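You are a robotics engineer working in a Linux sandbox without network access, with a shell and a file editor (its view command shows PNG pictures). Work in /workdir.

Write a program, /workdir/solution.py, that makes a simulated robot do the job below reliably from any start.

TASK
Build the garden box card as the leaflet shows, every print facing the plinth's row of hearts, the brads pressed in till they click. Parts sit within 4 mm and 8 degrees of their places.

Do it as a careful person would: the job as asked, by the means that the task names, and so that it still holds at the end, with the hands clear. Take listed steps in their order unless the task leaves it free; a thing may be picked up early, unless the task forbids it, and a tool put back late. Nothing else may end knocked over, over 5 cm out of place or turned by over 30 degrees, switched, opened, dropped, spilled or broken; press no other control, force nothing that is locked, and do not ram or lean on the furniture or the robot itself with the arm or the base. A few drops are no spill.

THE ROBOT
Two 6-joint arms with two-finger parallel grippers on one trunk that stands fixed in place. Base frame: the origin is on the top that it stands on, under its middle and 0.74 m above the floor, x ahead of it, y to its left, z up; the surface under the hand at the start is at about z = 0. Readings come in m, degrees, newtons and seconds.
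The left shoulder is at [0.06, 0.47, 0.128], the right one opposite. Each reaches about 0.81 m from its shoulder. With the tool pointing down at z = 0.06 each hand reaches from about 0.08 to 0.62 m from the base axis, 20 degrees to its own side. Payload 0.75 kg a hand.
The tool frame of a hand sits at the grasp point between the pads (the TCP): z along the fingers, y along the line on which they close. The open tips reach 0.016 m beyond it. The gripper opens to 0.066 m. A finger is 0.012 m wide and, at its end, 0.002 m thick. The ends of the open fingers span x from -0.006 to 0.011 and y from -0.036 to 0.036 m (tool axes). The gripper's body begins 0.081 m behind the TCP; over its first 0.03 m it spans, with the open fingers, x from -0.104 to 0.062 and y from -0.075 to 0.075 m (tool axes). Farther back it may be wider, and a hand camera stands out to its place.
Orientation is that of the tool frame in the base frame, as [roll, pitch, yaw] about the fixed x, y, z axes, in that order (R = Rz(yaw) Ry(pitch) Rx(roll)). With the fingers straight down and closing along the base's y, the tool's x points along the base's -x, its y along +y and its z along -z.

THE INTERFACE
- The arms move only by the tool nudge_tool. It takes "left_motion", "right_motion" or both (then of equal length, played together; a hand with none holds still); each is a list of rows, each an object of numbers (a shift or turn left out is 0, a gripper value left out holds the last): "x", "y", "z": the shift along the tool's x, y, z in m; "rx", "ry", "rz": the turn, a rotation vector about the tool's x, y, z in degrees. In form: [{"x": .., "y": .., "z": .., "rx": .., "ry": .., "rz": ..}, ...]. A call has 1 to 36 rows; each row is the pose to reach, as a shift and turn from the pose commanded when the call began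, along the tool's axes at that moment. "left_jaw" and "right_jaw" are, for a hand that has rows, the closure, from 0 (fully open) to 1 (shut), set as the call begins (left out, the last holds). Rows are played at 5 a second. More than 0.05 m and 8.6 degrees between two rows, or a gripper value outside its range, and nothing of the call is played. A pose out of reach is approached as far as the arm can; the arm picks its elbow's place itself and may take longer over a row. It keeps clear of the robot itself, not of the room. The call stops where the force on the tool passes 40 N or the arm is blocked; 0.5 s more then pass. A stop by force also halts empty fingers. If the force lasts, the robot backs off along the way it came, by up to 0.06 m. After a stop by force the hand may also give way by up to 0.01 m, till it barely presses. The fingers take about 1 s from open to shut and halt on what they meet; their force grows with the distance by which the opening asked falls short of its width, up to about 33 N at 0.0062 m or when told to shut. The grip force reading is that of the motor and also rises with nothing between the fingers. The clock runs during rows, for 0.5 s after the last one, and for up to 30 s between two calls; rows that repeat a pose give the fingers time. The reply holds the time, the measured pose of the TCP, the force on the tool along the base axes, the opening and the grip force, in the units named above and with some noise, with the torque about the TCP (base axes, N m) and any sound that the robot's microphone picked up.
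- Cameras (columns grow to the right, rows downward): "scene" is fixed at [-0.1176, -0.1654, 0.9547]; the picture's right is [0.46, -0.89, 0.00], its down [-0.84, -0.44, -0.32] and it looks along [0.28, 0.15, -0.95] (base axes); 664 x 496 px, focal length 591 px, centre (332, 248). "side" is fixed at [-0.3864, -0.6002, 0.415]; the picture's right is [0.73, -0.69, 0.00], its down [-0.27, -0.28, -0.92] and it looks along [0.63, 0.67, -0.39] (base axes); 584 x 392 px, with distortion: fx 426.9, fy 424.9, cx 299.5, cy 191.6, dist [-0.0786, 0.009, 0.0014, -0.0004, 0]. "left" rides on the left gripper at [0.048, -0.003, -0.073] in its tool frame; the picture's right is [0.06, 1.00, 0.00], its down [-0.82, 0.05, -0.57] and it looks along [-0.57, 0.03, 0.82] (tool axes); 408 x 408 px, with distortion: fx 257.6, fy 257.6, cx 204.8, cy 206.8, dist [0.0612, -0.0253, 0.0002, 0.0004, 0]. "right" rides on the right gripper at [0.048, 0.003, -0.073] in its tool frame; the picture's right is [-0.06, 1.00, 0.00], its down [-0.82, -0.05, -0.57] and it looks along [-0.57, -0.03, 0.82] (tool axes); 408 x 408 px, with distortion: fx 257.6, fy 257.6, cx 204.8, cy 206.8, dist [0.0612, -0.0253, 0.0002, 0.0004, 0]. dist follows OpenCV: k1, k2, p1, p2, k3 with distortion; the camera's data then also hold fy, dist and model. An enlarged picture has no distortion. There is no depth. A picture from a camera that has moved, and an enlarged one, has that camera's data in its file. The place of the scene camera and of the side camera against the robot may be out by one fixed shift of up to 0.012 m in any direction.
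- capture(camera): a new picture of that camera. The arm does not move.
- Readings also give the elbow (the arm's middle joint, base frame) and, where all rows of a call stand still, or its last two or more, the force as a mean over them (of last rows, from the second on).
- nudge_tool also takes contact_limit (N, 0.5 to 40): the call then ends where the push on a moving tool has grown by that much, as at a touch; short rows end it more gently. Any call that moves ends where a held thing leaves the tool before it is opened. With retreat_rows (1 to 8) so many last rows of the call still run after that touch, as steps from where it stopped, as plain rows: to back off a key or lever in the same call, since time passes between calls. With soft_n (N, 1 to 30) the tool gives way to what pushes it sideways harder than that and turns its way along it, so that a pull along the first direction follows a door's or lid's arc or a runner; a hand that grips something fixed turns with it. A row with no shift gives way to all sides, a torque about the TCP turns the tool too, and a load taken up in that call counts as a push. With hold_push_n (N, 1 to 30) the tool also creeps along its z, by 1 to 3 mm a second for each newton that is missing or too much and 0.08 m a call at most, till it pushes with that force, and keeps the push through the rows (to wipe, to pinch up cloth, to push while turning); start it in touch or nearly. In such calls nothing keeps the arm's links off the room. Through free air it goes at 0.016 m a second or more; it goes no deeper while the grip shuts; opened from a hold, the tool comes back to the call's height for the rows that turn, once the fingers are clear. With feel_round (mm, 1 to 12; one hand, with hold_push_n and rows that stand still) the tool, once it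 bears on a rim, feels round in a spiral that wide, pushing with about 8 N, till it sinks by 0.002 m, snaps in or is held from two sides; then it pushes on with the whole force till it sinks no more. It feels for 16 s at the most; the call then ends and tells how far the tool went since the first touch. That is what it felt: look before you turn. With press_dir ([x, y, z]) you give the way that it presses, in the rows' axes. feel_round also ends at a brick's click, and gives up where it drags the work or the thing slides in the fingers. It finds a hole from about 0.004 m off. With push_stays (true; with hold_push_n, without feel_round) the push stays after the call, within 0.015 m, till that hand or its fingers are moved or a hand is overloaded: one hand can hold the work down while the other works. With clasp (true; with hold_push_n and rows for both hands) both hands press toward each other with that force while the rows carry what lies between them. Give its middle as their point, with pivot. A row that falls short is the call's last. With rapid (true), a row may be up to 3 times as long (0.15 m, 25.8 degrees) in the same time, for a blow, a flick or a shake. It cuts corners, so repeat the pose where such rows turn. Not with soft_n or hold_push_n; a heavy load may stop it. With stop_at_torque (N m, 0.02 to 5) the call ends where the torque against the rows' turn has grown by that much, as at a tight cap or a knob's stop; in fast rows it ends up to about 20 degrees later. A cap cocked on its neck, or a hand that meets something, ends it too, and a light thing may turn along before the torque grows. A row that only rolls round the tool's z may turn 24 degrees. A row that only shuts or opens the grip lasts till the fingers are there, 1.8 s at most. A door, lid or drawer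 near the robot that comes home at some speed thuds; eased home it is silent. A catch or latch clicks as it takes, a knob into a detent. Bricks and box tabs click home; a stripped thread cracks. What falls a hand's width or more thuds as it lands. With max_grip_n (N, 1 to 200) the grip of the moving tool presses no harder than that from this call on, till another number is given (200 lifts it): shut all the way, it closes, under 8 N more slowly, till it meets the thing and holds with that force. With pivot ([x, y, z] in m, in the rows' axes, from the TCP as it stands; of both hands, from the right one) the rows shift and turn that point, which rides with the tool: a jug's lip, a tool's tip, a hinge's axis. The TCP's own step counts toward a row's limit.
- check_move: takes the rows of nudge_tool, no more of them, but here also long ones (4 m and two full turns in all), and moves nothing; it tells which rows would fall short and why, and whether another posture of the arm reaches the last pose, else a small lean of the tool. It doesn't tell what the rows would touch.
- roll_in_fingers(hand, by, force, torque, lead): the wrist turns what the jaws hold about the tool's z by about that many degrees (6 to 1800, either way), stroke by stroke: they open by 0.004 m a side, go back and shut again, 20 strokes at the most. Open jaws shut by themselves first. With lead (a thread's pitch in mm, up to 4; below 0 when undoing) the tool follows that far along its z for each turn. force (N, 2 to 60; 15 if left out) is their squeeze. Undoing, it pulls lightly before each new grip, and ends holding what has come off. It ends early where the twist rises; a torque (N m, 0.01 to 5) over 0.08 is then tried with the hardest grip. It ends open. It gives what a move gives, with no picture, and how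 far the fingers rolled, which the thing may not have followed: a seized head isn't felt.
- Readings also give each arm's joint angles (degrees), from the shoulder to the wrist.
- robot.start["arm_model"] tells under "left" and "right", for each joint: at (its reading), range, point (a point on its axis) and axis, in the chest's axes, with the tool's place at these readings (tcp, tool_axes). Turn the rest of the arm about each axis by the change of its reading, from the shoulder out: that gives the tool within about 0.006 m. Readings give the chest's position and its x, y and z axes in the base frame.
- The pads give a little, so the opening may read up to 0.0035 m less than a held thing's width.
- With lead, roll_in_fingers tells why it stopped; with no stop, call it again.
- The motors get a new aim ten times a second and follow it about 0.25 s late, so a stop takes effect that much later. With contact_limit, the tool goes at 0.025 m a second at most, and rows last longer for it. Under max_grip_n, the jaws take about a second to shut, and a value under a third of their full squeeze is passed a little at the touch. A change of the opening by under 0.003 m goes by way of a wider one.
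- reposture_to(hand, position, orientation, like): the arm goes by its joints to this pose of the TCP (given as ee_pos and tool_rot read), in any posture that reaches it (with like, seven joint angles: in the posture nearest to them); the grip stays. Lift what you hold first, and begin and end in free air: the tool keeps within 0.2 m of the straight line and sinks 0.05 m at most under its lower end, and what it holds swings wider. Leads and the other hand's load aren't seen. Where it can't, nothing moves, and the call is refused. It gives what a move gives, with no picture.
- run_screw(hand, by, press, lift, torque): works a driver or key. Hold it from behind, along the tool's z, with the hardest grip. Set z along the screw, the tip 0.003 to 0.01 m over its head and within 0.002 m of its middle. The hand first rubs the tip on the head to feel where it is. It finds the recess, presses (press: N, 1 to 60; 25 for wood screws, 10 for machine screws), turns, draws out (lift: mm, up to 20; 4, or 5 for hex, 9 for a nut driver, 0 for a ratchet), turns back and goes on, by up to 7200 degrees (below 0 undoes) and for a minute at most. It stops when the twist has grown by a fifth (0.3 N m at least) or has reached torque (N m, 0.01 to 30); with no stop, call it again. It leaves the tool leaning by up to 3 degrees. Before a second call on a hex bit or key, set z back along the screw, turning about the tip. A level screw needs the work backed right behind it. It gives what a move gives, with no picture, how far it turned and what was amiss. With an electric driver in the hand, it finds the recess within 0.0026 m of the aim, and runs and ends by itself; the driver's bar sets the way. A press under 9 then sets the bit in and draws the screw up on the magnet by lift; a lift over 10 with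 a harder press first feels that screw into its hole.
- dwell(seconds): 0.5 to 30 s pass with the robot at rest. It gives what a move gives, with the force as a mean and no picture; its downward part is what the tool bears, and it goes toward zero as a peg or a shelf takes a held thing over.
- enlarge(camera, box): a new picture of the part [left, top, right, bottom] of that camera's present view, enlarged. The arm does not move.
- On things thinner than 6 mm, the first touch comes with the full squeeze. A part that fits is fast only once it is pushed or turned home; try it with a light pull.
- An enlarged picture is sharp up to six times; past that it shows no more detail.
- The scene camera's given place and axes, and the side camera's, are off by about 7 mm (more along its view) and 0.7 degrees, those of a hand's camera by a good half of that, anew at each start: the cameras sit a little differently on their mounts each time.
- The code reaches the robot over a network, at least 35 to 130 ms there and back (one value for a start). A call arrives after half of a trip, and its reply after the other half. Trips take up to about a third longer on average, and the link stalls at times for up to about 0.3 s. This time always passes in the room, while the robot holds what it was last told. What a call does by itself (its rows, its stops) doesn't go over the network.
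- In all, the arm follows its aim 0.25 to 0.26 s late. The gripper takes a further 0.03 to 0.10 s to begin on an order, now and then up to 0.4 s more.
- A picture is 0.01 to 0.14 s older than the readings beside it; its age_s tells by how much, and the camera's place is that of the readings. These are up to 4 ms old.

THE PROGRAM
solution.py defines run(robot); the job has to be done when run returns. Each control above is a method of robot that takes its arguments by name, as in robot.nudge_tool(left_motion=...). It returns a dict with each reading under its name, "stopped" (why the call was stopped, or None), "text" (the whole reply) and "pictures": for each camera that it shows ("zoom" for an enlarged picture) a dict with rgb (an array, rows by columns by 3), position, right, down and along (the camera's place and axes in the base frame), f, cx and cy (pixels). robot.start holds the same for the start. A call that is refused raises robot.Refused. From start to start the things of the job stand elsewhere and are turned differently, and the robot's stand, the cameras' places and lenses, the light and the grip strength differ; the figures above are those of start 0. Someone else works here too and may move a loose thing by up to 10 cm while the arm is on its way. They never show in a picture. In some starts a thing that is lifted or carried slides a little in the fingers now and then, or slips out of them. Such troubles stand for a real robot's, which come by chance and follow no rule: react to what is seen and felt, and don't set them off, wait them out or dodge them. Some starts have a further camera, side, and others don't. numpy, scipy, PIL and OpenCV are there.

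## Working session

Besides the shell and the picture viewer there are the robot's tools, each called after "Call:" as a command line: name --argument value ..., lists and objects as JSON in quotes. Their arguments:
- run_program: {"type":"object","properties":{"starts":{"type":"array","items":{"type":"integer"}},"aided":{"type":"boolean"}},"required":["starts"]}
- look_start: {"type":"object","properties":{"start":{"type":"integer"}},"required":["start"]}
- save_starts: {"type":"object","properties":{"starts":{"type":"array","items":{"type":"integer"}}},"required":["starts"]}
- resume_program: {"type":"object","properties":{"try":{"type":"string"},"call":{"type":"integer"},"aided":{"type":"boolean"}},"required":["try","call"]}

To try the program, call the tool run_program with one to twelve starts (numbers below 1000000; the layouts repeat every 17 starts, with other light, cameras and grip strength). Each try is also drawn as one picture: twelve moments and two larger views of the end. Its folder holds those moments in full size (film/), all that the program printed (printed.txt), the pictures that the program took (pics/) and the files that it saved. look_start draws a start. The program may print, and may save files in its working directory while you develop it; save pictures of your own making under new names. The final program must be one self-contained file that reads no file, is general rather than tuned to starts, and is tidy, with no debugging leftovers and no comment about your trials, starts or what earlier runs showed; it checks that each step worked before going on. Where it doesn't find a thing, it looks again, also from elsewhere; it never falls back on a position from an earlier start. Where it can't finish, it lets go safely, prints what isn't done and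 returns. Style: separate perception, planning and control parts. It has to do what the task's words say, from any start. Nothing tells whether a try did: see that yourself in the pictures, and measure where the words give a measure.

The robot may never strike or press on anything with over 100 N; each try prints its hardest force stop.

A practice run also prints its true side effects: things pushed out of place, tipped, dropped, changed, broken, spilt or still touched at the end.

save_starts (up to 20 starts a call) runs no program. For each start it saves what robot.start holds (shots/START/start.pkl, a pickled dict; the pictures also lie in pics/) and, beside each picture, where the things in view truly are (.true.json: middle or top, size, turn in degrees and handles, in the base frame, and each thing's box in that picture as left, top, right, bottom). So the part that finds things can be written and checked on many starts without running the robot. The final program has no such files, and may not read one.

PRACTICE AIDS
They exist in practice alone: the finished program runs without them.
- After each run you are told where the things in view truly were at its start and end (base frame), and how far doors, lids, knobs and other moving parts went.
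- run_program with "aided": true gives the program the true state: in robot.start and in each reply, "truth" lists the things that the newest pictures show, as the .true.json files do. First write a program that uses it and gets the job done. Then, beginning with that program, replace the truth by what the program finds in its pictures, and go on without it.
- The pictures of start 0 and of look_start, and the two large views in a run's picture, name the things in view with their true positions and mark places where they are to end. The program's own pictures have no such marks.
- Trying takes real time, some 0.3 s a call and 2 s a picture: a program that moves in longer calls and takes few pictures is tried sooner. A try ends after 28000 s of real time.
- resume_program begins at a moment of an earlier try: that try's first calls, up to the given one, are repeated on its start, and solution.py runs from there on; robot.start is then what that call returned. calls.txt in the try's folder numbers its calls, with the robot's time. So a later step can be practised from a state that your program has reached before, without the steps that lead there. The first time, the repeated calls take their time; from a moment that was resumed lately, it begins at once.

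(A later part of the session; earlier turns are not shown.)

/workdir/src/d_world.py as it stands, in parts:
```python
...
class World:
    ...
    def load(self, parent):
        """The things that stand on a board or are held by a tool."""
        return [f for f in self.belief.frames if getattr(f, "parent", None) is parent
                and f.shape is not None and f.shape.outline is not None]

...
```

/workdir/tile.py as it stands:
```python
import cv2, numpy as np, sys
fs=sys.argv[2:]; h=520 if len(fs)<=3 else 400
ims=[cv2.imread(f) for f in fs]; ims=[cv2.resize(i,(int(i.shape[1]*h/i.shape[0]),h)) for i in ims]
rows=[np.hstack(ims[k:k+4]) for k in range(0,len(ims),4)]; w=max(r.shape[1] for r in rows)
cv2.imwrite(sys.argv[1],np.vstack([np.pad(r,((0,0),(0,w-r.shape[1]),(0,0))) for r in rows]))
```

```bash
cd /workdir && cat src/d2_brads.py; grep -n "WORK_PLACE\|WORK_RADIUS" src/*; cat src/g_control.py
```

```text
def pink_blobs(picture):
    """The patches of a picture that have the colour of a brad's head, as convex masks with their middles."""
    reddish, bluish = (picture.log[..., k] - picture.log[..., 1] for k in (0, 2))
    pink = ((reddish + bluish > 0.3) & (bluish > -0.08)).astype(np.uint8)
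    labels = cv2.connectedComponents(cv2.morphologyEx(pink, cv2.MORPH_OPEN, np.ones((3, 3), np.uint8)))[1]
    blobs = []
    for label in np.flatnonzero(np.bincount(labels.ravel()) > 25)[1:]:
        patch = labels == label
        if 0.2 < np.median(reddish[patch]) < 0.74 and 0.05 < np.median(bluish[patch]) < 0.33:
            mask = filled(np.argwhere(patch)[:, ::-1], patch.shape)
            blobs.append((mask, np.argwhere(mask).mean(0)[::-1]))
    return blobs


def filled(pixels, size):
    hull = cv2.convexHull(np.round(pixels * 8).astype(np.int32))
    return cv2.fillConvexPoly(np.zeros(size, np.uint8), hull, 1, shift=3) > 0


def brad_spots(world, picture):
    """The places in a picture where something of a brad's colour and size lies loose, the likeliest first."""
    eye, spots = picture.camera.pose()[:3, 3], []
    screens = [(thing, thing.pose()) for thing in (world.leaflet, *world.cards.values())]
    taken = [brad.pose()[:3, 3] for brad in world.brads if brad.parent]
    for mask, middle in pink_blobs(picture):
        place = picture.on_level(middle, BOARD_TOP + 9 * MM)[0]
        place = picture.on_level(middle, world.level_at(place) + 11 * MM)[0]
        size = 2 * np.sqrt(mask.sum() / np.pi) * norm(place - eye) / picture.focal
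        known = any(Edges.behind(thing, pose, eye, place[None], False)[0] for thing, pose in screens) \
            or any(norm(np.cross(unit(place - eye), other - eye)) < 15 * MM for other in taken)
        if 11 * MM < size < 34 * MM and -0.1 < place[0] < 0.5 and abs(place[1]) < 0.47 and not known:
            spots.append((abs(size - 19 * MM), place))
    return [place for _, place in sorted(spots, key=lambda spot: spot[0])]


class BradSighting:
    """A brad in one close picture, with how well each way of resting explains its colours."""

    ATTITUDES = [(UPRIGHT, 0), (UPTURNED, 0)] + [(tilt, azimuth * DEG) for tilt in (LEANING, LYING)
                                                 for azimuth in range(0, 360, 10)]
    PIN_POINTS, HEAD_POINTS = (np.array([(radius * np.cos(angle), radius * np.sin(angle), z) for radius, z in rings
                                         for angle in np.arange(32) * np.pi / 16]) * MM
                               for rings in (BRAD_RINGS[1:4], BRAD_RINGS[4:7]))

    def __init__(self, picture, mask, middle, level):
        self.picture, self.pink, self.middle, self.level = picture, mask, middle, level
        self.brass = picture.log[..., 0] - picture.log[..., 2]
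        self.poses = [self.placed(*attitude) for attitude in self.ATTITUDES]
        self.scores = np.array([self.score(pose) for pose in self.poses])

    def placed(self, tilt, azimuth):
        """The brad at rest in this attitude, with the middle of its head's outline on that of the patch."""
        height, aim = apply(brad_at_rest(0, 0, self.level, tilt, azimuth), 4.5 * MM * UP)[2], self.middle
        for _ in range(2):
            pose = brad_at_rest(*self.picture.on_level(aim, height)[0, :2], self.level, tilt, azimuth)
            pixels = self.picture.project(apply(pose, self.HEAD_POINTS))
            moments = cv2.moments(cv2.convexHull(pixels.astype(np.float32)))
            aim = aim + self.middle - np.array([moments["m10"], moments["m01"]]) / moments["m00"]
        return pose

    def score(self, pose):
        head, pin = (filled(self.picture.project(apply(pose, points * 0.975)), self.pink.shape)
                     for points in (self.HEAD_POINTS, self.PIN_POINTS))
        overlap = (head & self.pink).sum() / max((head | self.pink).sum(), 1)
        if apply(inv(pose), self.picture.camera.pose()[:3, 3])[2] > 0:
            pin &= ~head
        if pin.sum() < 0.01 * head.sum():
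            return overlap
        around = (cv2.dilate(pin.astype(np.uint8), np.ones((11, 11), np.uint8)) > 0) & ~pin
        yellower = np.median(self.brass[pin]) - np.median(self.brass[around])
        return overlap + pin.sum() / head.sum() * np.clip(yellower / 0.2 - 1, -1, 1)


def sight_brad(world, picture, spot):
    """The sighting of the pink thing nearest to a spot, if it has the shape of a brad."""
    blobs = [(norm(picture.on_level(middle, spot[2])[0] - spot), mask, middle) for mask, middle in pink_blobs(picture)
             if mask.sum() > 600]
    if blobs:
        distance, mask, middle = min(blobs, key=lambda blob: blob[0])
        sighting = BradSighting(picture, mask, middle, world.level_at(picture.on_level(middle, spot[2])[0]))
        if distance < 0.03 and sighting.scores.max() > 0.8:
            return sighting
    return None
src/e_kin.py:5:WORK_PLACE = flat(0.185, 0.06, BOARD_TOP, -90 * DEG)      # where both arms reach every slot of the plinth
src/e_kin.py:6:WORK_RADIUS = 0.135                                       # nearer to it, the built card bars the way to a brad
src/f2_grips.py:111:    goal, discs = WORK_PLACE, np.reshape(world.spots, (-1, 3))
src/f3_brads.py:143:            if np.ptp(levels) < 2 * MM and norm(place[:2] - WORK_PLACE[:2, 3]) > WORK_RADIUS + 0.02 \
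src/h_job.py:328:            error = pose_twist(inv(WORK_PLACE) @ plinth.pose())
src/h_job.py:382:            distances = [norm(spot[:2] - WORK_PLACE[:2, 3]) for spot in world.spots]
src/h_job.py:383:            if min(distances, default=1) > WORK_RADIUS:
# ======================================================================================
# Control
# ======================================================================================


class Slack:
    """By how much each joint trails its command: a sag, plus friction against its last motion."""

    def __init__(self):
        self.state = np.radians([(0, 0.2), (-0.65, 0.55), (-0.5, 0.45), (0, 0.15), (0, 0.2), (0, 0.2)])
        self.scale = np.radians([0.06, 0.25, 0.25, 0.08, 0.08, 0.08])
        self.covariance = np.eye(2) * np.square(self.scale)[:, None, None]

    def lead(self, directions):
        return self.state[:, 0] + directions * self.state[:, 1]

    def learn(self, directions, trailing, travel):
        drift = np.square(self.scale * min(1.0, 0.15 + travel))
        self.covariance += drift[:, None, None] * np.diag([1, 0.15])
        for k in np.flatnonzero(abs(directions) == 1):
            row = np.array([1, directions[k]])
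            gain = self.covariance[k] @ row / (row @ self.covariance[k] @ row + (0.06 * DEG) ** 2)
            self.state[k] += gain * np.clip(trailing[k] - row @ self.state[k], -0.6 * DEG, 0.6 * DEG)
            self.covariance[k] -= np.outer(gain, row @ self.covariance[k])
        self.state[:, 1] = np.clip(self.state[:, 1], 0.05 * DEG, 1.0 * DEG)


class Interrupted(Trouble):
    """The robot stopped a motion by itself."""

    def __init__(self, arm, reason):
        super().__init__("the " + arm.side + " arm stopped: " + reason)
        self.arm, self.slipped = arm, "left the tool" in reason


class Arm:
    """Moves one arm and takes pictures with its camera."""

    def __init__(self, robot, world, side):
        self.robot, self.world, self.side = robot, world, side
        self.hand = world.hands[side]
        self.plan = Planner(world, self.hand)
        self.slack = Slack()
        self.other = None        # the other arm
        self.aim = None          # the posture that was last commanded

    def receive(self, reply):
        for hand in self.world.hands.values():
            hand.read(reply)
        return self.world.listen(reply)

    def take_over(self):
        """Commands the present posture outright, so that later rows start from a known pose."""
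        self.aim = self.hand.angles + self.slack.lead(0)
        pose = self.hand.kinematics.forward(self.aim)[0]
        self.receive(self.robot.reposture_to(
            hand=self.side, position=pose[:3, 3].tolist(), like=np.insert(np.degrees(self.aim), 2, 0).tolist(),
            orientation=Rotation.from_matrix(pose[:3, :3]).as_euler("xyz", degrees=True).tolist()))

    def send(self, aims, gap=None, **options):
        """Plays commanded postures as rows, with more rows in between where two are too far apart."""
        def pose(angles):
            return self.hand.kinematics.forward(angles)[0]

        if self.aim is None:
            self.take_over()
        rows = []
        for a, b in zip([self.aim] + aims, aims):
            move = pose_twist(inv(pose(a)) @ pose(b))
            rows += list(np.linspace(a, b, int(max(norm(move[:3]) / 0.044, norm(move[3:]) / (7.8 * DEG))) + 2)[1:])
        if gap is not None:
            options[self.side + "_jaw"] = float(np.clip(1 - gap / MAX_GAP, 0, 1))
        while rows:
            origin = inv(pose(self.aim))
            moves = [pose_twist(origin @ pose(angles)) / np.repeat((1, DEG), 3) for angles in rows[:36]]
            motion = [dict(zip(("x", "y", "z", "rx", "ry", "rz"), move.tolist())) for move in moves]
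            reply = self.receive(self.robot.nudge_tool(**{self.side + "_motion": motion}, **options))
            if reply["stopped"]:
                self.aim = None
                raise Interrupted(self, reply["stopped"])
            self.aim, rows = rows[len(motion) - 1], rows[36:]
            if self.hand.empty and self.world.load(self.hand.tool):
                raise Interrupted(self, "the held thing has left the tool")

    def follow(self, path, gap=None, hold=1, touching=False, **options):
        """Goes through postures, leading each joint by its slack; learns the slack in free air."""
        start = self.hand.angles
        directions = np.clip(np.diff([start] + path, axis=0) / (0.03 * DEG), -1, 1)
        aims = [angles + self.slack.lead(direction) for angles, direction in zip(path, directions)]
        self.send(aims + aims[-1:] * hold, gap, **options)
        if not touching:
            self.slack.learn(directions[-1], aims[-1] - self.hand.angles, norm(path[-1] - start))

    def move(self, poses, step=0.01, **options):
        self.follow(self.plan.line(poses, step), **options)

    def travel(self, angles, gap=None):
        """Goes to a posture by a free route; the fingers move on the way only if they have room at both ends."""
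        widest = max(self.hand.gap, gap or 0)
        ends = (self.hand.angles, angles)
        if gap is None or min(map(Obstacles(self.world, self.hand, widest).clearance, ends)) > 8 * MM:
            self.follow(self.plan.route(angles, widest), gap)
        elif gap < widest:
            self.follow(self.plan.route(angles, self.set_gap(gap)))
        else:
            self.follow(self.plan.route(angles, self.hand.gap))
            self.set_gap(gap)

    def park(self):
        """Takes the hand out of the way, high up on its own side."""
        sign = self.hand.sign
        angles = self.plan.solve(shift(0.24, 0.27 * sign, 0.27) @ tool_axes(100 * DEG * sign, 10 * DEG))
        if abs(angles - self.hand.angles).max() > 4 * DEG:
            self.travel(angles)

    def approach(self, pose, gap, height):
        """Travels to the given height above a pose, coming down the last part on a straight line."""
        angles = self.plan.solve(self.plan.clear_above(pose, gap or self.hand.gap, height), leeway=Planner.LEEWAY)
        try:
            self.travel(angles, gap)
        except Unreachable:
            if self.world.load(self.other.hand.tool):
                raise
            self.other.park()
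            self.travel(angles, gap)
        self.move([raised(pose, height)])

    def withdraw(self, height, step=4 * MM):
        """Rises slowly out of touch, and on until the hand can travel freely."""
        self.move([raised(self.hand.pose(), height)], step, touching=True, hold=0)
        self.move([self.plan.clear_above(self.hand.pose(), self.hand.gap, 0.01)], 8 * MM, hold=0)

    def visit(self, target, azimuth, elevation, distance, other_postures=(), count=3):
        """Goes to one viewing posture after another, and pauses at each."""
        for angles in itertools.islice(self.plan.views(target, azimuth, elevation, distance, other_postures), count):
            try:
                if abs(angles - self.hand.angles).max() > 2 * DEG or self.hand.gap < MAX_GAP - 2 * MM:
                    self.travel(angles, MAX_GAP)
            except Unreachable:
                continue
            yield True

    def misfit(self, goal, points, axes):
        """How far points of the tool are from where the goal puts them, along the given axes."""
        return (apply(self.hand.pose(), points) - apply(goal, points)) @ axes

    def settle(self, goal, tolerance, points=((0, 0, TIP),), axes=np.eye(3), tries=8):
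        """Corrects until the points are within the tolerance (mm), or the tries are used up."""
        for count in range(tries):
            if (abs(self.misfit(goal, points, axes)) < np.multiply(tolerance, MM * (1 + 0.08 * count))).all():
                return
            self.move([goal], 0.01, hold=0)

    def push(self, goal):
        """Goes down into a tight place. The arm gives way outward there, so it aims a little toward its shoulder."""
        inward = unit(self.hand.kinematics.points[1, :2] - goal[:2, 3])
        self.move([shift(*inward * 1.2 * MM) @ goal], 1.5 * MM, touching=True)

    def sink(self, goal, tolerance):
        """Goes down to a pose against light resistance, pushing on while the hand stays too high."""
        extra = 0.0
        for _ in range(3):
            self.move([raised(goal, -extra)], 1.5 * MM, touching=True)
            high = self.hand.pose()[2, 3] - goal[2, 3]
            if high < tolerance:
                return
            extra += min(high, 2 * MM) * 0.7

    def dip(self, depth):
        """Lowers the tool by the shoulder alone. At the shoulder's height it then comes down without drifting."""
        reach = norm((self.hand.pose()[:3, 3] - self.hand.kinematics.points[1])[:2])
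        goal, aim = self.hand.angles[1] + depth / reach, self.aim.copy()
        aim[1] = goal + self.slack.lead(1)[1]
        for _ in range(2):
            self.send(list(np.linspace(self.aim, aim, 6)[1:]))
            short = goal - self.hand.angles[1]
            if short * reach < 1.5 * MM:
                return
            aim[1] += min(short, 3 * MM / reach)

    def set_gap(self, gap, rows=4, **options):
        """Opens or shuts the fingers with the joints relaxed, and returns the opening reached."""
        for _ in range(3):
            before = self.hand.gap
            self.send([self.hand.angles + self.slack.lead(0)] * rows, gap, **options)
            if abs(self.hand.gap - gap) < 1 * MM or abs(self.hand.gap - before) < 0.3 * MM:
                break
        return self.hand.gap

    def photograph(self, points=None, margin=12 * MM):
        """A picture of the hand's camera, enlarged on the given points."""
        return photograph(self.robot, self.world, self.hand.camera, points, margin)


def photograph(robot, world, camera, points=None, margin=12 * MM):
    lens = robot.start["pictures"][camera.name]
    size = np.array(lens["rgb"].shape[1::-1], float)
    low, high = np.zeros(2), size
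    if points is not None:
        local = apply(inv(camera.pose()), points)
        depth = np.maximum(local[:, 2:], 0.02)
        pixels = local[:, :2] / depth * lens["f"] + (lens["cx"], lens["cy"])
        border = margin * lens["f"] / depth
        low, high = np.clip((pixels - border).min(0), 0, size), np.clip((pixels + border).max(0), 0, size)
    extent = size * np.clip(((high - low) / size).max(), 1 / 5, 1)
    corner = np.clip((low + high - extent) / 2, 0, size - extent)
    box = np.clip(np.r_[corner, corner + extent], 0, np.r_[size, size])
    data = world.listen(robot.enlarge(camera=camera.name, box=box.tolist()))["pictures"]["zoom"]
    if camera.name in world.hands:
        hand = world.hands[camera.name]
        hand.note(camera_pose(data) @ inv(hand.mount), hand.angles)
    return Picture(data, camera)
```

View /tmp/a.png

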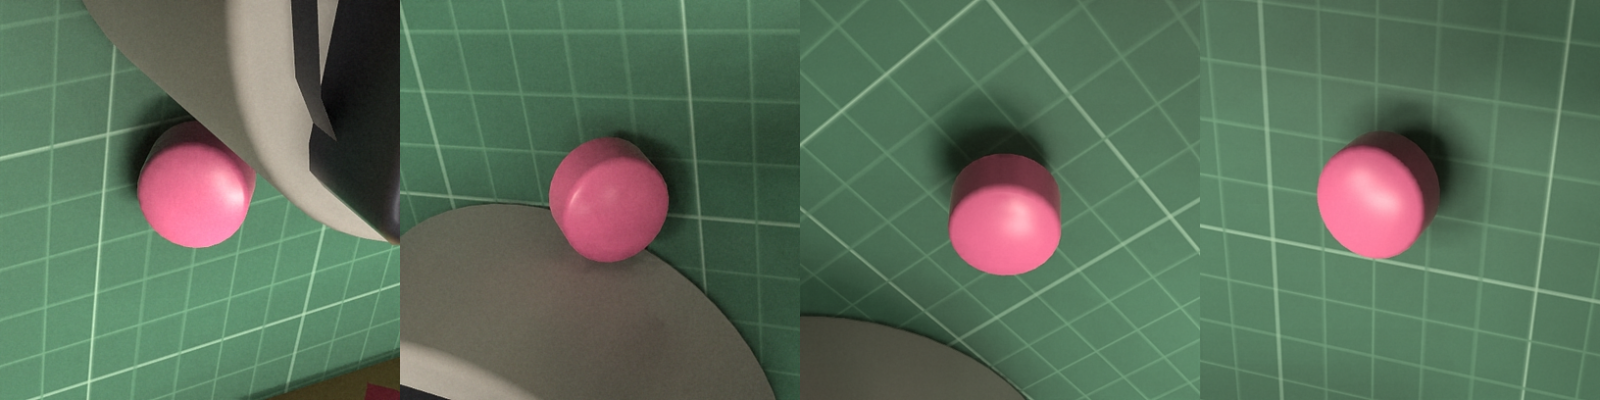

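View /workdir/runs/027_start61/film/00_0s.png

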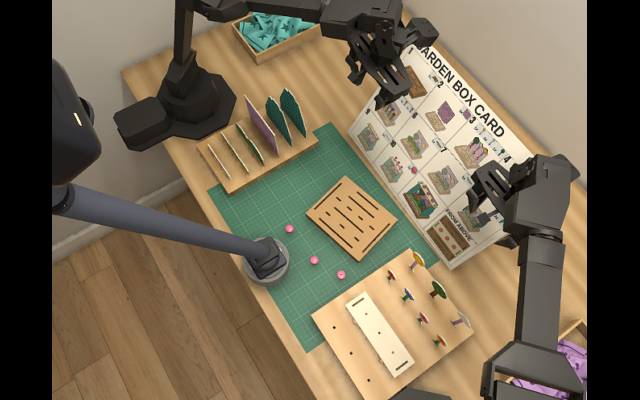

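```bash
cd /workdir && grep -n -i "brad\|spot" runs/027_start61/log.txt | head -60; ls shots | tr '\n' ' '; python3 - <<'E'
import json,glob
for s in sorted(glob.glob('shots/*'),key=lambda s:int(s.split('/')[1])):
    f=glob.glob(s+'/pics/*scene.true.json')+glob.glob(s+'/*scene.true.json')
    if not f: continue
    d=json.load(open(f[0]))
    if s.endswith('/0'): print(str(d)[:600])
E
```

```text
7:   9   spots [89.8 35.1 11.0] [126.4 -116.6 11.0] [95.7 -57.0 11.0] all 3
15:  19   spots [121.3 -105.7 11.0] [82.8 41.3 11.0] all 3
23:  30   spots [83.3 41.8 11.0] [90.5 -51.1 11.0] [122.2 -109.1 11.0] all 3
28:  35   see 15 left -> brad 1 OK bra87:0.97 rel [-0.4 0.2 0.0 -0.6 -0.2 2.7] own [-0.3 0.2 0.0 -0.5 -0.3 2.7] 0.7s
29:  35   bradplan right angle -10 at [83.1 38.7 8.0] axis [-0.01  0.    1.  ] REST [50.0 -90.0 8.0][0. 0. 1.] 3.3s
30:  39   see 16 right -> brad 1 OK bra60:1.00 rel [0.5 -2.2 -0.5 -0.1 -0.0 0.0] own [0.6 -1.1 -0.1 -0.1 -0.0 0.0] 0.2s
31:  41   see 17 right -> brad 1 OK bra66:1.00 rel [0.1 0.1 -0.0 0.0 -0.2 0.0] own [0.0 0.0 -0.0 0.0 -0.2 0.0] 0.7s
616: 651 == brad 1 sim 995 real 1756
619: 656   see 288 right -> brad 1 OK bra88:0.98 rel [0.0 -0.0 0.0 0.4 0.4 1.7] own [0.0 -0.0 0.0 0.4 0.3 1.7] 0.3s
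620: 656   bradplan right angle 0 at [50.3 -88.6 8.0] axis [ 0.01 -0.    1.  ] hole 45 spin 0 0.5s
621: 659   see 289 right -> brad 1 FAIL bra88:0.27 rel [-0.0 0.0 0.0 -0.0 0.0 0.0] own [0.0 0.0 -0.0 -0.0 0.0 0.0] 0.2s
622: 659   see 290 right -> brad 1 FAIL bra88:0.23 rel [-0.0 0.0 0.0 -0.0 0.0 0.0] own [0.0 0.0 -0.0 -0.0 0.0 0.0] 0.1s
623: 659   see 291 right -> brad 1 FAIL bra88:0.30 rel [-0.0 0.0 0.0 -0.0 0.0 0.0] own [0.0 0.0 -0.0 -0.0 0.0 0.0] 0.1s
624: 659 LOST brad 1
637: 687   see 294 right -> brad 1 OK bra88:0.97 rel [0.0 0.1 -0.0 0.6 0.3 -0.5] own [0.0 0.0 -0.0 0.6 0.3 -0.5] 0.2s
638: 687   bradplan right angle -20 at [89.1 -50.2 8.0] axis [ 0.   -0.01  1.  ] hole 0 spin 119 1.8s
639: 691   see 295 right -> brad 1 OK bra60:0.93 rel [-0.7 0.7 -0.7 0.1 0.5 -0.0] own [-0.6 0.6 -0.4 0.1 0.5 -0.0] 0.2s
640: 693   see 296 right -> brad 1 OK bra60:0.97 rel [-0.0 0.1 -0.3 -0.1 0.1 0.0] own [-0.0 0.0 -0.2 -0.1 0.1 -0.0] 0.3s
650: 704   see 302 right -> brad 1 OK bra32:1.00 rel [-0.8 -0.1 -1.0 0.0 0.5 0.0] own [-0.8 -0.1 -1.0 0.0 0.5 -0.0] 0.1s
653: 706   see 304 left -> brad 1 OK bra60:0.98 rel [1.5 0.5 1.5 0.2 -0.3 0.1] own [0.6 0.1 2.0 0.2 -0.4 0.0] 0.1s
657: 709   see 306 left -> brad 1 OK bra47:1.00 rel [0.0 -0.0 -0.1 -0.0 0.4 -0.0] own [0.0 -0.0 -0.1 -0.0 0.4 -0.0] 0.1s
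674: 715 == brad 2 sim 1174 real 2001
677: 721   see 315 right -> brad 2 OK bra87:1.00 rel [-0.0 -0.2 0.2 -0.1 -0.0 1.4] own [-0.0 -0.2 0.1 -0.1 -0.0 1.4] 0.3s
678: 721   bradplan right angle -145 at [121.6 -109.2 9.9] axis [-0.  0. -1.] REST [145.6 -180.0 28.7][ 0.98  0.   -0.17] 13.3s
679: 724   see 316 right -> brad 2 OK bra94:0.83 rel [0.3 1.0 0.2 -0.1 0.6 -0.7] own [0.3 0.9 0.1 -0.1 0.6 -0.7] 0.2s
680: 726   see 317 right -> brad 2 OK bra97:0.87 rel [0.1 -0.0 0.2 -0.0 0.4 1.8] own [0.1 -0.0 0.1 -0.0 0.4 1.8] 0.3s
693: 744   see 320 right -> brad 2 OK bra108:0.92 rel [0.1 -0.5 0.5 0.2 2.3 0.1] own [0.1 -0.4 0.5 0.2 2.3 0.1] 0.3s
694: 744   bradplan right angle -45 at [143.3 -177.5 27.6] axis [ 1.   -0.   -0.04] hole 45 spin 119 0.1s
695: 747   see 321 right -> brad 2 OK bra88:0.94 rel [-0.6 -1.1 -1.9 0.0 -1.2 -0.0] own [-0.3 -1.0 -1.8 0.0 -1.2 -0.0] 0.2s
696: 749   see 322 right -> brad 2 OK bra86:1.00 rel [-0.0 0.2 0.1 -0.0 -0.2 -0.2] own [-0.0 0.1 0.0 0.0 -0.2 -0.1] 0.2s
706: 760   see 328 right -> brad 2 OK bra42:0.93 rel [-0.2 -0.2 -0.8 0.0 -0.1 0.0] own [-0.2 -0.1 -0.8 0.0 -0.1 0.0] 0.1s
709: 762   see 330 left -> brad 2 FAIL bra51:0.29 rel [0.0 0.0 0.0 -0.0 -0.0 -0.0] own [0.0 0.0 -0.0 0.0 0.0 -0.0] 0.1s
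710: 762   see 331 left -> brad 2 OK bra44:1.00 rel [0.9 -0.0 1.6 0.3 1.9 0.1] own [0.9 0.0 1.6 0.3 1.9 0.1] 0.1s
715: 770   see 333 left -> brad 2 OK bra36:0.97 rel [-0.2 0.0 -0.4 -0.1 0.3 -0.0] own [-0.1 -0.0 -0.4 -0.1 0.3 -0.0] 0.0s
730: 777 == brad 3 sim 1301 real 2191
731: 780   spots [56.3 -22.3 11.0] all 1
734: 785   see 342 right -> brad 3 OK bra86:1.00 rel [0.3 0.6 -0.1 8.3 -0.8 0.5] own [0.2 0.6 -0.1 8.3 -0.8 0.5] 0.2s
740:    yield brad.name, lambda brad=brad: self.insist(self.build_brad, brad)
744:  File "solution.py", line 2727, in build_brad
745:    self.take_brad(brad, holes)
747:  File "solution.py", line 2667, in take_brad
748:    plan = self.plans[brad] = BradPlan([arm.plan for arm in self.arms.values()], brad, holes, self.missed)
754:    pick, self.rest = self.indirect(brad.pose())
757:    raise Unreachable("a brad lies where it cannot be taken")
758:<run_path>.Unreachable: a brad lies where it cannot be taken
0 1 10 11 12 13 14 15 16 2 3 4 5 6 7 8 9 {'time_s': 0.0, 'things': [{'name': 'slotted plinth', 'centre': [0.22, 0.023, 0.009], 'size': [0.164, 0.136, 0.018], 'yaw': -174.0, 'tilt': 0, 'foot_top_z': [0.0, 0.018], 'box': [258, 147, 367, 259]}, {'name': 'sky panel', 'centre': [0.158, 0.27, 0.065], 'size': [0.132, 0.002, 0.118], 'yaw': -92.0, 'tilt': 2, 'foot_top_z': [0.006, 0.124], 'box': [121, 121, 205, 185]}, {'name': 'tree cut-out', 'centre': [0.246, -0.258, 0.057], 'size': [0.042, 0.002, 0.101], 'yaw': -87.0, 'tilt': 2, 'foot_top_z': [0.006, 0.107], 'box': [464, 239, 492, 261]}, {'name': 'cloud cut-out', 'centre': [0.249, -0.328, 0.
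```

```bash
cd /workdir && sed -n 616,637p runs/027_start61/log.txt; grep -E "^ *65[4-9]|^ *66[0-2]" runs/027_start61/calls.txt | cut -c1-200; python3 tile.py /tmp/a.png runs/027_start61/o288.jpg runs/027_start61/o289.jpg runs/027_start61/film/09_927s.png runs/027_start61/film/10_1158s.png; grep -l "LOST brad" runs/02[3-7]*/log.txt; sed -n 1,140p src/d_world.py
```

```text
 651 == brad 1 sim 995 real 1756
 654   sight right [50.0 -90.0 11.0] {0: (0, 0.966), 44: (280, 0.923), 90: (220, 0.866), 180: (0, 0.83)}
 656   sight right [50.0 -90.0 11.0] {0: (0, 0.966), 44: (10, 0.923), 90: (320, 0.864), 180: (0, 0.815)}
 656   see 288 right -> brad 1 OK bra88:0.98 rel [0.0 -0.0 0.0 0.4 0.4 1.7] own [0.0 -0.0 0.0 0.4 0.3 1.7] 0.3s
 656   bradplan right angle 0 at [50.3 -88.6 8.0] axis [ 0.01 -0.    1.  ] hole 45 spin 0 0.5s
 659   see 289 right -> brad 1 FAIL bra88:0.27 rel [-0.0 0.0 0.0 -0.0 0.0 0.0] own [0.0 0.0 -0.0 -0.0 0.0 0.0] 0.2s
 659   see 290 right -> brad 1 FAIL bra88:0.23 rel [-0.0 0.0 0.0 -0.0 0.0 0.0] own [0.0 0.0 -0.0 -0.0 0.0 0.0] 0.1s
 659   see 291 right -> brad 1 FAIL bra88:0.30 rel [-0.0 0.0 0.0 -0.0 0.0 0.0] own [0.0 0.0 -0.0 -0.0 0.0 0.0] 0.1s
 659 LOST brad 1
 661   sight right [50.3 -88.6 11.0] {}
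 663   sight right [50.3 -88.6 11.0] {}
 666   sight right [50.3 -88.6 11.0] {}
 669   sight right [50.3 -88.6 11.0] {}
 672   sight left [50.3 -88.6 11.0] {}
 674   sight left [50.3 -88.6 11.0] {}
 676   sight left [50.3 -88.6 11.0] {}
 679   sight left [50.3 -88.6 11.0] {}
 682   see 292 right -> plinth OK pli56:1.00 ban27:1.00 mea2:1.00 sky13:1.00 lef1:1.00 rig160:0.76 roo13:0.85 rel [0.5 -0.7 -0.3 -0.1 0.0 0.2] own [0.5 -0.5 -0.0 -0.0 0.0 0.1] 0.4s
 683   sight right [90.5 -51.1 11.0] {0: (0, 0.959), 44: (280, 0.917), 90: (230, 0.859), 180: (0, 0.825)}
 686   see 293 right -> plinth OK pli14:1.00 rig53:0.92 rel [-0.8 -0.3 0.1 0.0 0.0 -0.3] own [-0.7 -0.3 0.0 0.0 -0.0 -0.3] 0.4s
 687   sight right [90.5 -51.1 11.0] {0: (0, 0.965), 44: (260, 0.92), 90: (310, 0.866), 180: (0, 0.816)}
 687   see 294 right -> brad 1 OK bra88:0.97 rel [0.0 0.1 -0.0 0.6 0.3 -0.5] own [0.0 0.0 -0.0 0.6 0.3 -0.5] 0.2s
654 1006.2 s enlarge
655 1012.5 s nudge_tool
656 1012.6 s enlarge
657 1021.8 s nudge_tool
658 1022.8 s nudge_tool
659 1023.0 s enlarge
660 1029.0 s nudge_tool
661 1029.1 s enlarge
662 1035.3 s nudge_tool
runs/026_start42/log.txt
runs/027_start61/log.txt
runs/027_start65/log.txt
class Hand:
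    """What is known of one arm: its joint errors, where its tool and camera are, and its opening."""

    PLAY = spread(0.25, 0.08)      # what the joint errors do not explain; it changes as the arm travels

    def __init__(self, belief, start, side):
        self.side, self.sign = side, 1 if side == "left" else -1
        self.kinematics = Kinematics(start, side)
        self.joints = Joints(belief, self.kinematics)
        self.tool = Frame(belief, side + " hand", self.joints, np.eye(4), self.PLAY)
        self.mount = inv(self.reported_pose(start)) @ camera_pose(start["pictures"][side])
        self.camera = Frame(belief, side, self.tool, self.mount, spread((2.5, 3, 4.5), 0.3))
        self.fingertips = Frame(belief, side + " fingertips", self.tool, np.eye(4), spread(0.2, 0.1))
        self.gap = MAX_GAP
        self.read(start)

    def reported_pose(self, reply):
        axes = Rotation.from_euler("xyz", reply[self.side + "_tool_rot"], degrees=True).as_matrix()
        return rigid(axes, reply[self.side + "_ee_pos"])

    def read(self, reply):
        self.gap = reply[self.side + "_finger_gap"]
        self.note(self.reported_pose(reply), np.radians(reply[self.side + "_joint angles"])[Kinematics.MOVING])

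    def note(self, reported_pose, angles):
        angles = self.kinematics.refine(reported_pose, angles, 0.8)
        if self.joints.reading is not None:
            keep = np.exp(-max(0.0, norm(angles - self.joints.reading) - 1 * DEG) / (25 * DEG))
            self.tool.value = twist_pose(pose_twist(self.tool.value) * keep)
            self.tool.belief.forget(self.tool, self.PLAY, keep)
        self.joints.reading = angles

    @property
    def angles(self):
        return self.joints.reading

    @property
    def empty(self):
        return self.gap < 0.5 * MM

    def pose(self, angles=None):
        angles = self.angles if angles is None else angles
        return self.kinematics.forward(angles + self.joints.value)[0] @ self.tool.value

    def hulls(self):
        """Convex pieces of the hand and the arm in the base frame, the two fingers first."""
        pose, _, joints = self.kinematics.forward(self.angles + self.joints.value)
        cube = block(*[(-0.028, 0.028)] * 3)
        return [apply(pose, piece) for piece in hand_hulls(self.gap)] \
            + [np.r_[joints[a] + cube, joints[b] + cube] for a, b in ((1, 2), (2, 4))]


def camera_pose(data):
    return rigid(Rotation.from_matrix(np.c_[data["right"], data["down"], data["along"]]).as_matrix(), data["position"])


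class World:
    """The robot's picture of the table. Poses start from a rough idea of the bench and are then seen."""

    SLID = spread((1, 1, 0), (0, 0, 0.5))                   # a board that may have been touched
    MOVED = spread((35, 35, 0), (0, 0, 4))                  # a board that has to be looked for
    STANDING = spread((0.4, 0.2, 0.2), (1.2, 0.2, 0.3))     # a card in a slot

    def __init__(self, start):
        self.belief = belief = Belief()
        self.matcher = Matcher(belief)
        self.hands = {side: Hand(belief, start, side) for side in ("left", "right")}
        self.fixed_cameras = {name: Frame(belief, name, None, camera_pose(data), spread(7, 0.7))
                              for name, data in start["pictures"].items() if name not in self.hands}
        level = spread((0, 0, 0.3), (0.05, 0.05, 0))
        self.plinth = Frame(belief, "plinth", None, flat(0.2, 0.03, BOARD_TOP, -90 * DEG), self.MOVED + level)
        self.racks, self.cards = {}, {}
        for side, y in (("left", 0.27), ("right", -0.25)):
            rack = Frame(belief, side + " rack", None, flat(0.145, y, BOARD_TOP, -90 * DEG), self.MOVED * 0.6 + level)
            self.racks[side] = rack
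            for name, pose in RACK_SEATS[side].items():
                self.cards[name] = Frame(belief, name, rack, pose, self.STANDING, CARDS[name])
        self.roof = Frame(belief, "roof", self.racks["right"], ROOF_ON_RACK, spread((1, 1, 0.3), (0.2, 0.2, 0.5)),
                          roof_shape())
        self.easel = Frame(belief, "easel", None, flat(0.33, 0.03, 0, -90 * DEG), spread((35, 18, 0), (0, 0, 3.5)),
                           Shape(rectangle(0, 75, 420, 150)))
        self.leaflet = Frame(belief, "leaflet", self.easel, turn(x=60 * DEG) @ shift(y=0.149), spread(2, 0.8),
                             leaflet_shape())
        self.brads = [Frame(belief, "brad %d" % number, None, np.eye(4), spread(0, 0)) for number in (1, 2, 3)]
        self.spots = []          # where loose brads seem to lie
        self.clicks = 0          # how many have been heard
        self.update_slots()

    def listen(self, reply):
        self.clicks += any(word in reply["text"].partition("heard")[2] for word in ("snap", "click"))
        return reply

    def load(self, parent):
        """The things that stand on a board or are held by a tool."""
        return [f for f in self.belief.frames if getattr(f, "parent", None) is parent
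                and f.shape is not None and f.shape.outline is not None]

    def with_load(self, frame):
        return [frame] + [thing for part in self.load(frame) for thing in self.with_load(part)]

    def update_slots(self):
        self.plinth.shape = plinth_shape([thing.name for thing in self.load(self.plinth)])
        for side, rack in self.racks.items():
            rack.shape = rack_shape(side, [thing.name for thing in self.load(rack)])

    def attach(self, thing, parent, pose, sigma):
        thing.attach(parent, pose, sigma)
        self.update_slots()

    def holder(self, thing):
        return next((hand for hand in self.hands.values() if thing.parent is hand.tool), None)

    @staticmethod
    def swing(thing):
        """Small things are turned more easily than large ones."""
        return max(1.0, 0.06 / np.ptp(thing.shape.corners(), axis=0).max())

    def play(self, thing):
        """How far a touch may move a thing: in the fingers, or on what bears it."""
        if self.holder(thing):
            return in_plane(thing.value[1, :3], 1, 1.5 * self.swing(thing))
        return in_plane(thing.pose()[2, :3], 1, 0.5 * self.swing(thing))

    def allow_move(self, thing, factor):
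        """Widens the spread of a thing that does not show where it was; in the fingers it slides, swings and tips."""
        if self.holder(thing):
            sigma = spread((0.5, 0, 0.8), (0.25, 1.1 * self.swing(thing), 0.1))
            self.belief.loosen(thing, sigma * factor, inv(thing.value) @ shift(z=TIP))
        else:
            self.belief.loosen(thing, self.play(thing) * factor)

    def touched(self, *things):
        for thing in things:
            self.belief.loosen(thing, self.play(thing))

    def pinched(self, thing, hand, grip):
        """Notes that the fingers have centred a thing between them; `grip` is their planned pose on it."""
        closing = grip[:3, 1]
        slip = pose_twist(grip @ inv(hand.pose()) @ thing.pose())
        slip = np.r_[slip[:3] - closing * (slip[:3] @ closing), closing * (slip[3:] @ closing)]
```

View /tmp/a.png

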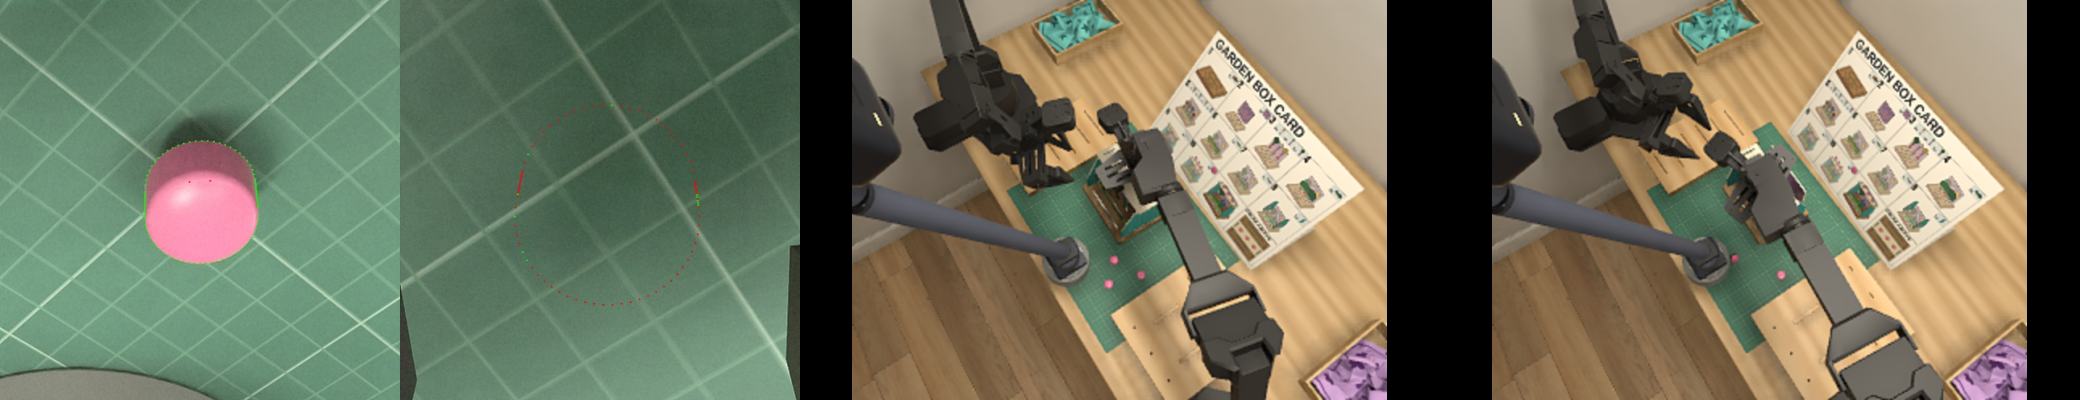

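```bash
cd /workdir && grep -n -B6 -A22 "LOST brad" runs/027_start65/log.txt | cut -c1-170; grep -c LOST runs/027*/log.txt; grep -h LOST runs/02[4-7]*/log.txt | awk '{print $2,$3,$4}' | sort | uniq -c; grep -n "def hand_hulls" -A32 src/b_models.py; grep -n "BRAD_RINGS =" -B2 -A32 src/b_models.py
```

```text
452- 500   sight right [100.0 -90.0 11.0] {0: (0, 0.97), 44: (0, 0.924), 90: (310, 0.865), 180: (0, 0.821)}
453- 500   see 187 right -> brad 1 OK bra88:0.98 rel [-0.1 0.1 -0.1 0.4 0.4 -1.1] own [-0.1 0.1 -0.1 0.4 0.4 -1.1] 0.2s
454- 500   bradplan right angle 0 at [102.2 -88.9 7.9] axis [0.01 0.   1.  ] hole 45 spin 100 0.3s
455- 503   see 188 right -> brad 1 FAIL bra88:0.34 rel [0.0 0.0 -0.0 0.0 0.0 -0.0] own [0.0 0.0 0.0 0.0 0.0 0.0] 0.2s
456- 503   see 189 right -> brad 1 FAIL bra88:0.35 rel [0.0 0.0 -0.0 0.0 0.0 -0.0] own [0.0 0.0 0.0 0.0 0.0 0.0] 0.1s
457- 503   see 190 right -> brad 1 FAIL bra88:0.39 rel [0.0 0.0 -0.0 0.0 0.0 -0.0] own [0.0 0.0 0.0 0.0 0.0 0.0] 0.1s
458: 503 LOST brad 1
459- 505   sight right [102.2 -88.9 11.0] {}
460- 507   sight right [102.2 -88.9 11.0] {}
461- 509   sight right [102.2 -88.9 11.0] {}
462- 511   sight right [102.2 -88.9 11.0] {}
463- 514   sight left [102.2 -88.9 11.0] {}
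464- 516   sight left [102.2 -88.9 11.0] {}
465- 518   sight left [102.2 -88.9 11.0] {}
466- 521   sight left [102.2 -88.9 11.0] {}
467- 524   sight right [352.2 -313.8 11.0] {0: (0, 0.971), 44: (220, 0.925), 90: (170, 0.871), 180: (0, 0.82)}
468- 526   sight right [352.2 -313.8 11.0] {0: (0, 0.964), 44: (300, 0.926), 90: (250, 0.887), 180: (0, 0.816)}
469- 526   see 191 right -> brad 1 OK bra87:0.99 rel [0.3 0.6 -0.8 0.6 -0.2 -5.4] own [0.3 0.7 -0.5 0.6 -0.2 -5.4] 0.3s
470- 526   bradplan right angle 0 at [357.5 -304.3 7.5] axis [-0.   -0.01  1.  ] hole 45 spin 100 0.1s
471- 529   see 192 right -> brad 1 OK bra87:0.99 rel [-1.5 -1.1 -1.0 -0.1 0.8 -1.1] own [-1.4 -1.0 -0.5 -0.1 0.8 -1.1] 0.3s
472- 531   see 193 right -> brad 1 OK bra88:0.98 rel [-0.2 0.0 -0.1 0.0 0.1 -0.6] own [-0.1 0.0 -0.1 0.0 0.1 -0.6] 0.3s
473- 531   settle right 0 [-1.4 0.4 -1.1] -> [-1.4 0.4 -1.1]
474- 532   settle right 0 [0.3 0.2 0.4] -> [0.3 0.2 0.4]
475- 534   gap right [0.0] [16.2] 28.1
476- 535   touch right err [-1.2 -0.5 -3.5] F [0.0, -0.9, -2.9] gap 0.0162
477- 538   see 194 left -> plinth OK mea4:0.75 hil44:0.84 sky76:0.99 lef14:0.43 rig119:0.88 red71:0.76 but69:0.70 ora4:0.50 sun41:0.80 tre4:0.75 clo42:0.86 roo133:0.98 re
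478- 538   see 195 left -> left wall FAIL  rel [0.0 -0.0 -0.0 0.0 0.0 -0.0] own [0.0 -0.0 0.0 -0.0 0.0 -0.0] 0.0s
479- 538   see 196 left -> right wall OK rig119:0.83 rel [-0.0 -0.0 0.0 -0.2 -0.0 -0.0] own [-0.0 -0.0 0.0 -0.2 -0.0 -0.0] 0.1s
480- 538   see 197 left -> roof OK roo141:0.93 rel [-0.0 0.1 -0.0 0.0 -0.0 -0.1] own [-0.1 0.0 -0.0 0.0 -0.0 -0.1] 0.1s
runs/027_start53/log.txt:0
runs/027_start54/log.txt:0
runs/027_start58/log.txt:0
runs/027_start60/log.txt:0
runs/027_start61/log.txt:1
runs/027_start63/log.txt:0
runs/027_start64/log.txt:0
runs/027_start65/log.txt:1
runs/027_start66/log.txt:0
runs/027_start67/log.txt:0
runs/027_start69/log.txt:0
runs/027_start72/log.txt:0
      1 LOST banner 
      2 LOST brad 1
      1 LOST brad 3
      9 LOST cloud 
      2 LOST hill 
      5 LOST orange flower
     10 LOST pink flower
      1 LOST plinth 
      8 LOST red flower
      1 LOST roof 
276:def hand_hulls(gap):
277-    """Convex pieces of a hand in its tool frame: two fingers, rail, camera, bracket and wrist."""
278-    fingers = [np.vstack([finger_corners(gap, sign, back) for back in (0, 50, 62, 86)]) for sign in (1, -1)]
279-    bracket = np.array([(x, y, z) for x, z in ((-30, -108), (-30, -130), (-75, -133), (-110, -112), (-100, -84))
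280-                        for y in (-24, 24)], float)
281-    pieces = fingers + [block((-30, 24), (-77, 77), (-67, -92)), block((22, 64), (-10, 10), (-68, -90)), bracket,
282-                        block((-36, 24), (-32, 32), (-92, -200))]
283-    return [piece * MM for piece in pieces]
284-
285-
286-def hand_slices(gap):
287-    """The same with each finger in short pieces, so that their boxes fit it closely."""
288-    cuts = (0, 12, 26, 42, 62, 86)
289-    return [np.r_[finger_corners(gap, sign, a), finger_corners(gap, sign, b)] * MM
290-            for sign in (1, -1) for a, b in zip(cuts, cuts[1:])] + hand_hulls(gap)[2:]
205-
206-# Radius and height of a brad's rings, from the pin's tip to the top of the head.
207:BRAD_RINGS = np.array([(0, -8), (0.8, -8), (1.7, -4.5), (1.7, 0), (9, 0), (9, 7.5), (5.8, 10), (0, 10)])
208-PIN = 8 * MM
209-
210-
211-def brad_shape(count=60):
212-    """A brad; its origin is the middle of the head's underside, and the pin points along -z."""
213-    shape = Shape(oval(0, 0, 9), 8, 10)
214-    angles = np.arange(count) * 2 * np.pi / count
215-    outward, before, after = (np.c_[np.cos(angles + a), np.sin(angles + a), 0 * angles]
216-                              for a in np.array([0, -1, 1]) * np.pi / count)
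217-    bands = np.diff(BRAD_RINGS, axis=0)
218-    for k, ((radius, z), (widening, rise)) in enumerate(zip(BRAD_RINGS, bands)):
219-        if radius > 2:
220-            below = bands[k - 1, 1] * outward - bands[k - 1, 0] * UP
221-            shape.add(radius * outward + z * UP, np.cross(UP, outward), outward, unit(below),
222-                      unit(rise * outward - widening * UP), Shape.SMOOTH)
223-        for part in np.linspace(0, 1, int(rise / 0.55) + 1, endpoint=False)[1:6 if z < 0 else None]:
224-            shape.add((radius + part * widening) * outward + (z + part * rise) * UP,
225-                      unit(widening * outward + rise * UP), outward, unit(rise * before - widening * UP),
226-                      unit(rise * after - widening * UP), Shape.SMOOTH)
227-    return shape
228-
229-
230-def brad_at_rest(x, y, level, tilt, azimuth):
231-    """A brad on a level top, its head tipped by `tilt` toward `azimuth` and centred over x, y."""
232-    axes = turn(z=azimuth) @ turn(y=tilt)
233-    depth = (BRAD_RINGS[:, 0] * abs(np.sin(tilt)) - BRAD_RINGS[:, 1] * np.cos(tilt)).max() * MM
234-    return shift(*(np.array([x, y]) - 4.5 * MM * axes[:2, 2]), level + depth) @ axes
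235-
236-
237-# A brad rests balanced on its pin, leaning on pin and rim, on the side of its head, or pin up.
238-UPRIGHT, LEANING, LYING, UPTURNED = np.radians([0, 44, 90, 180])
239-
```

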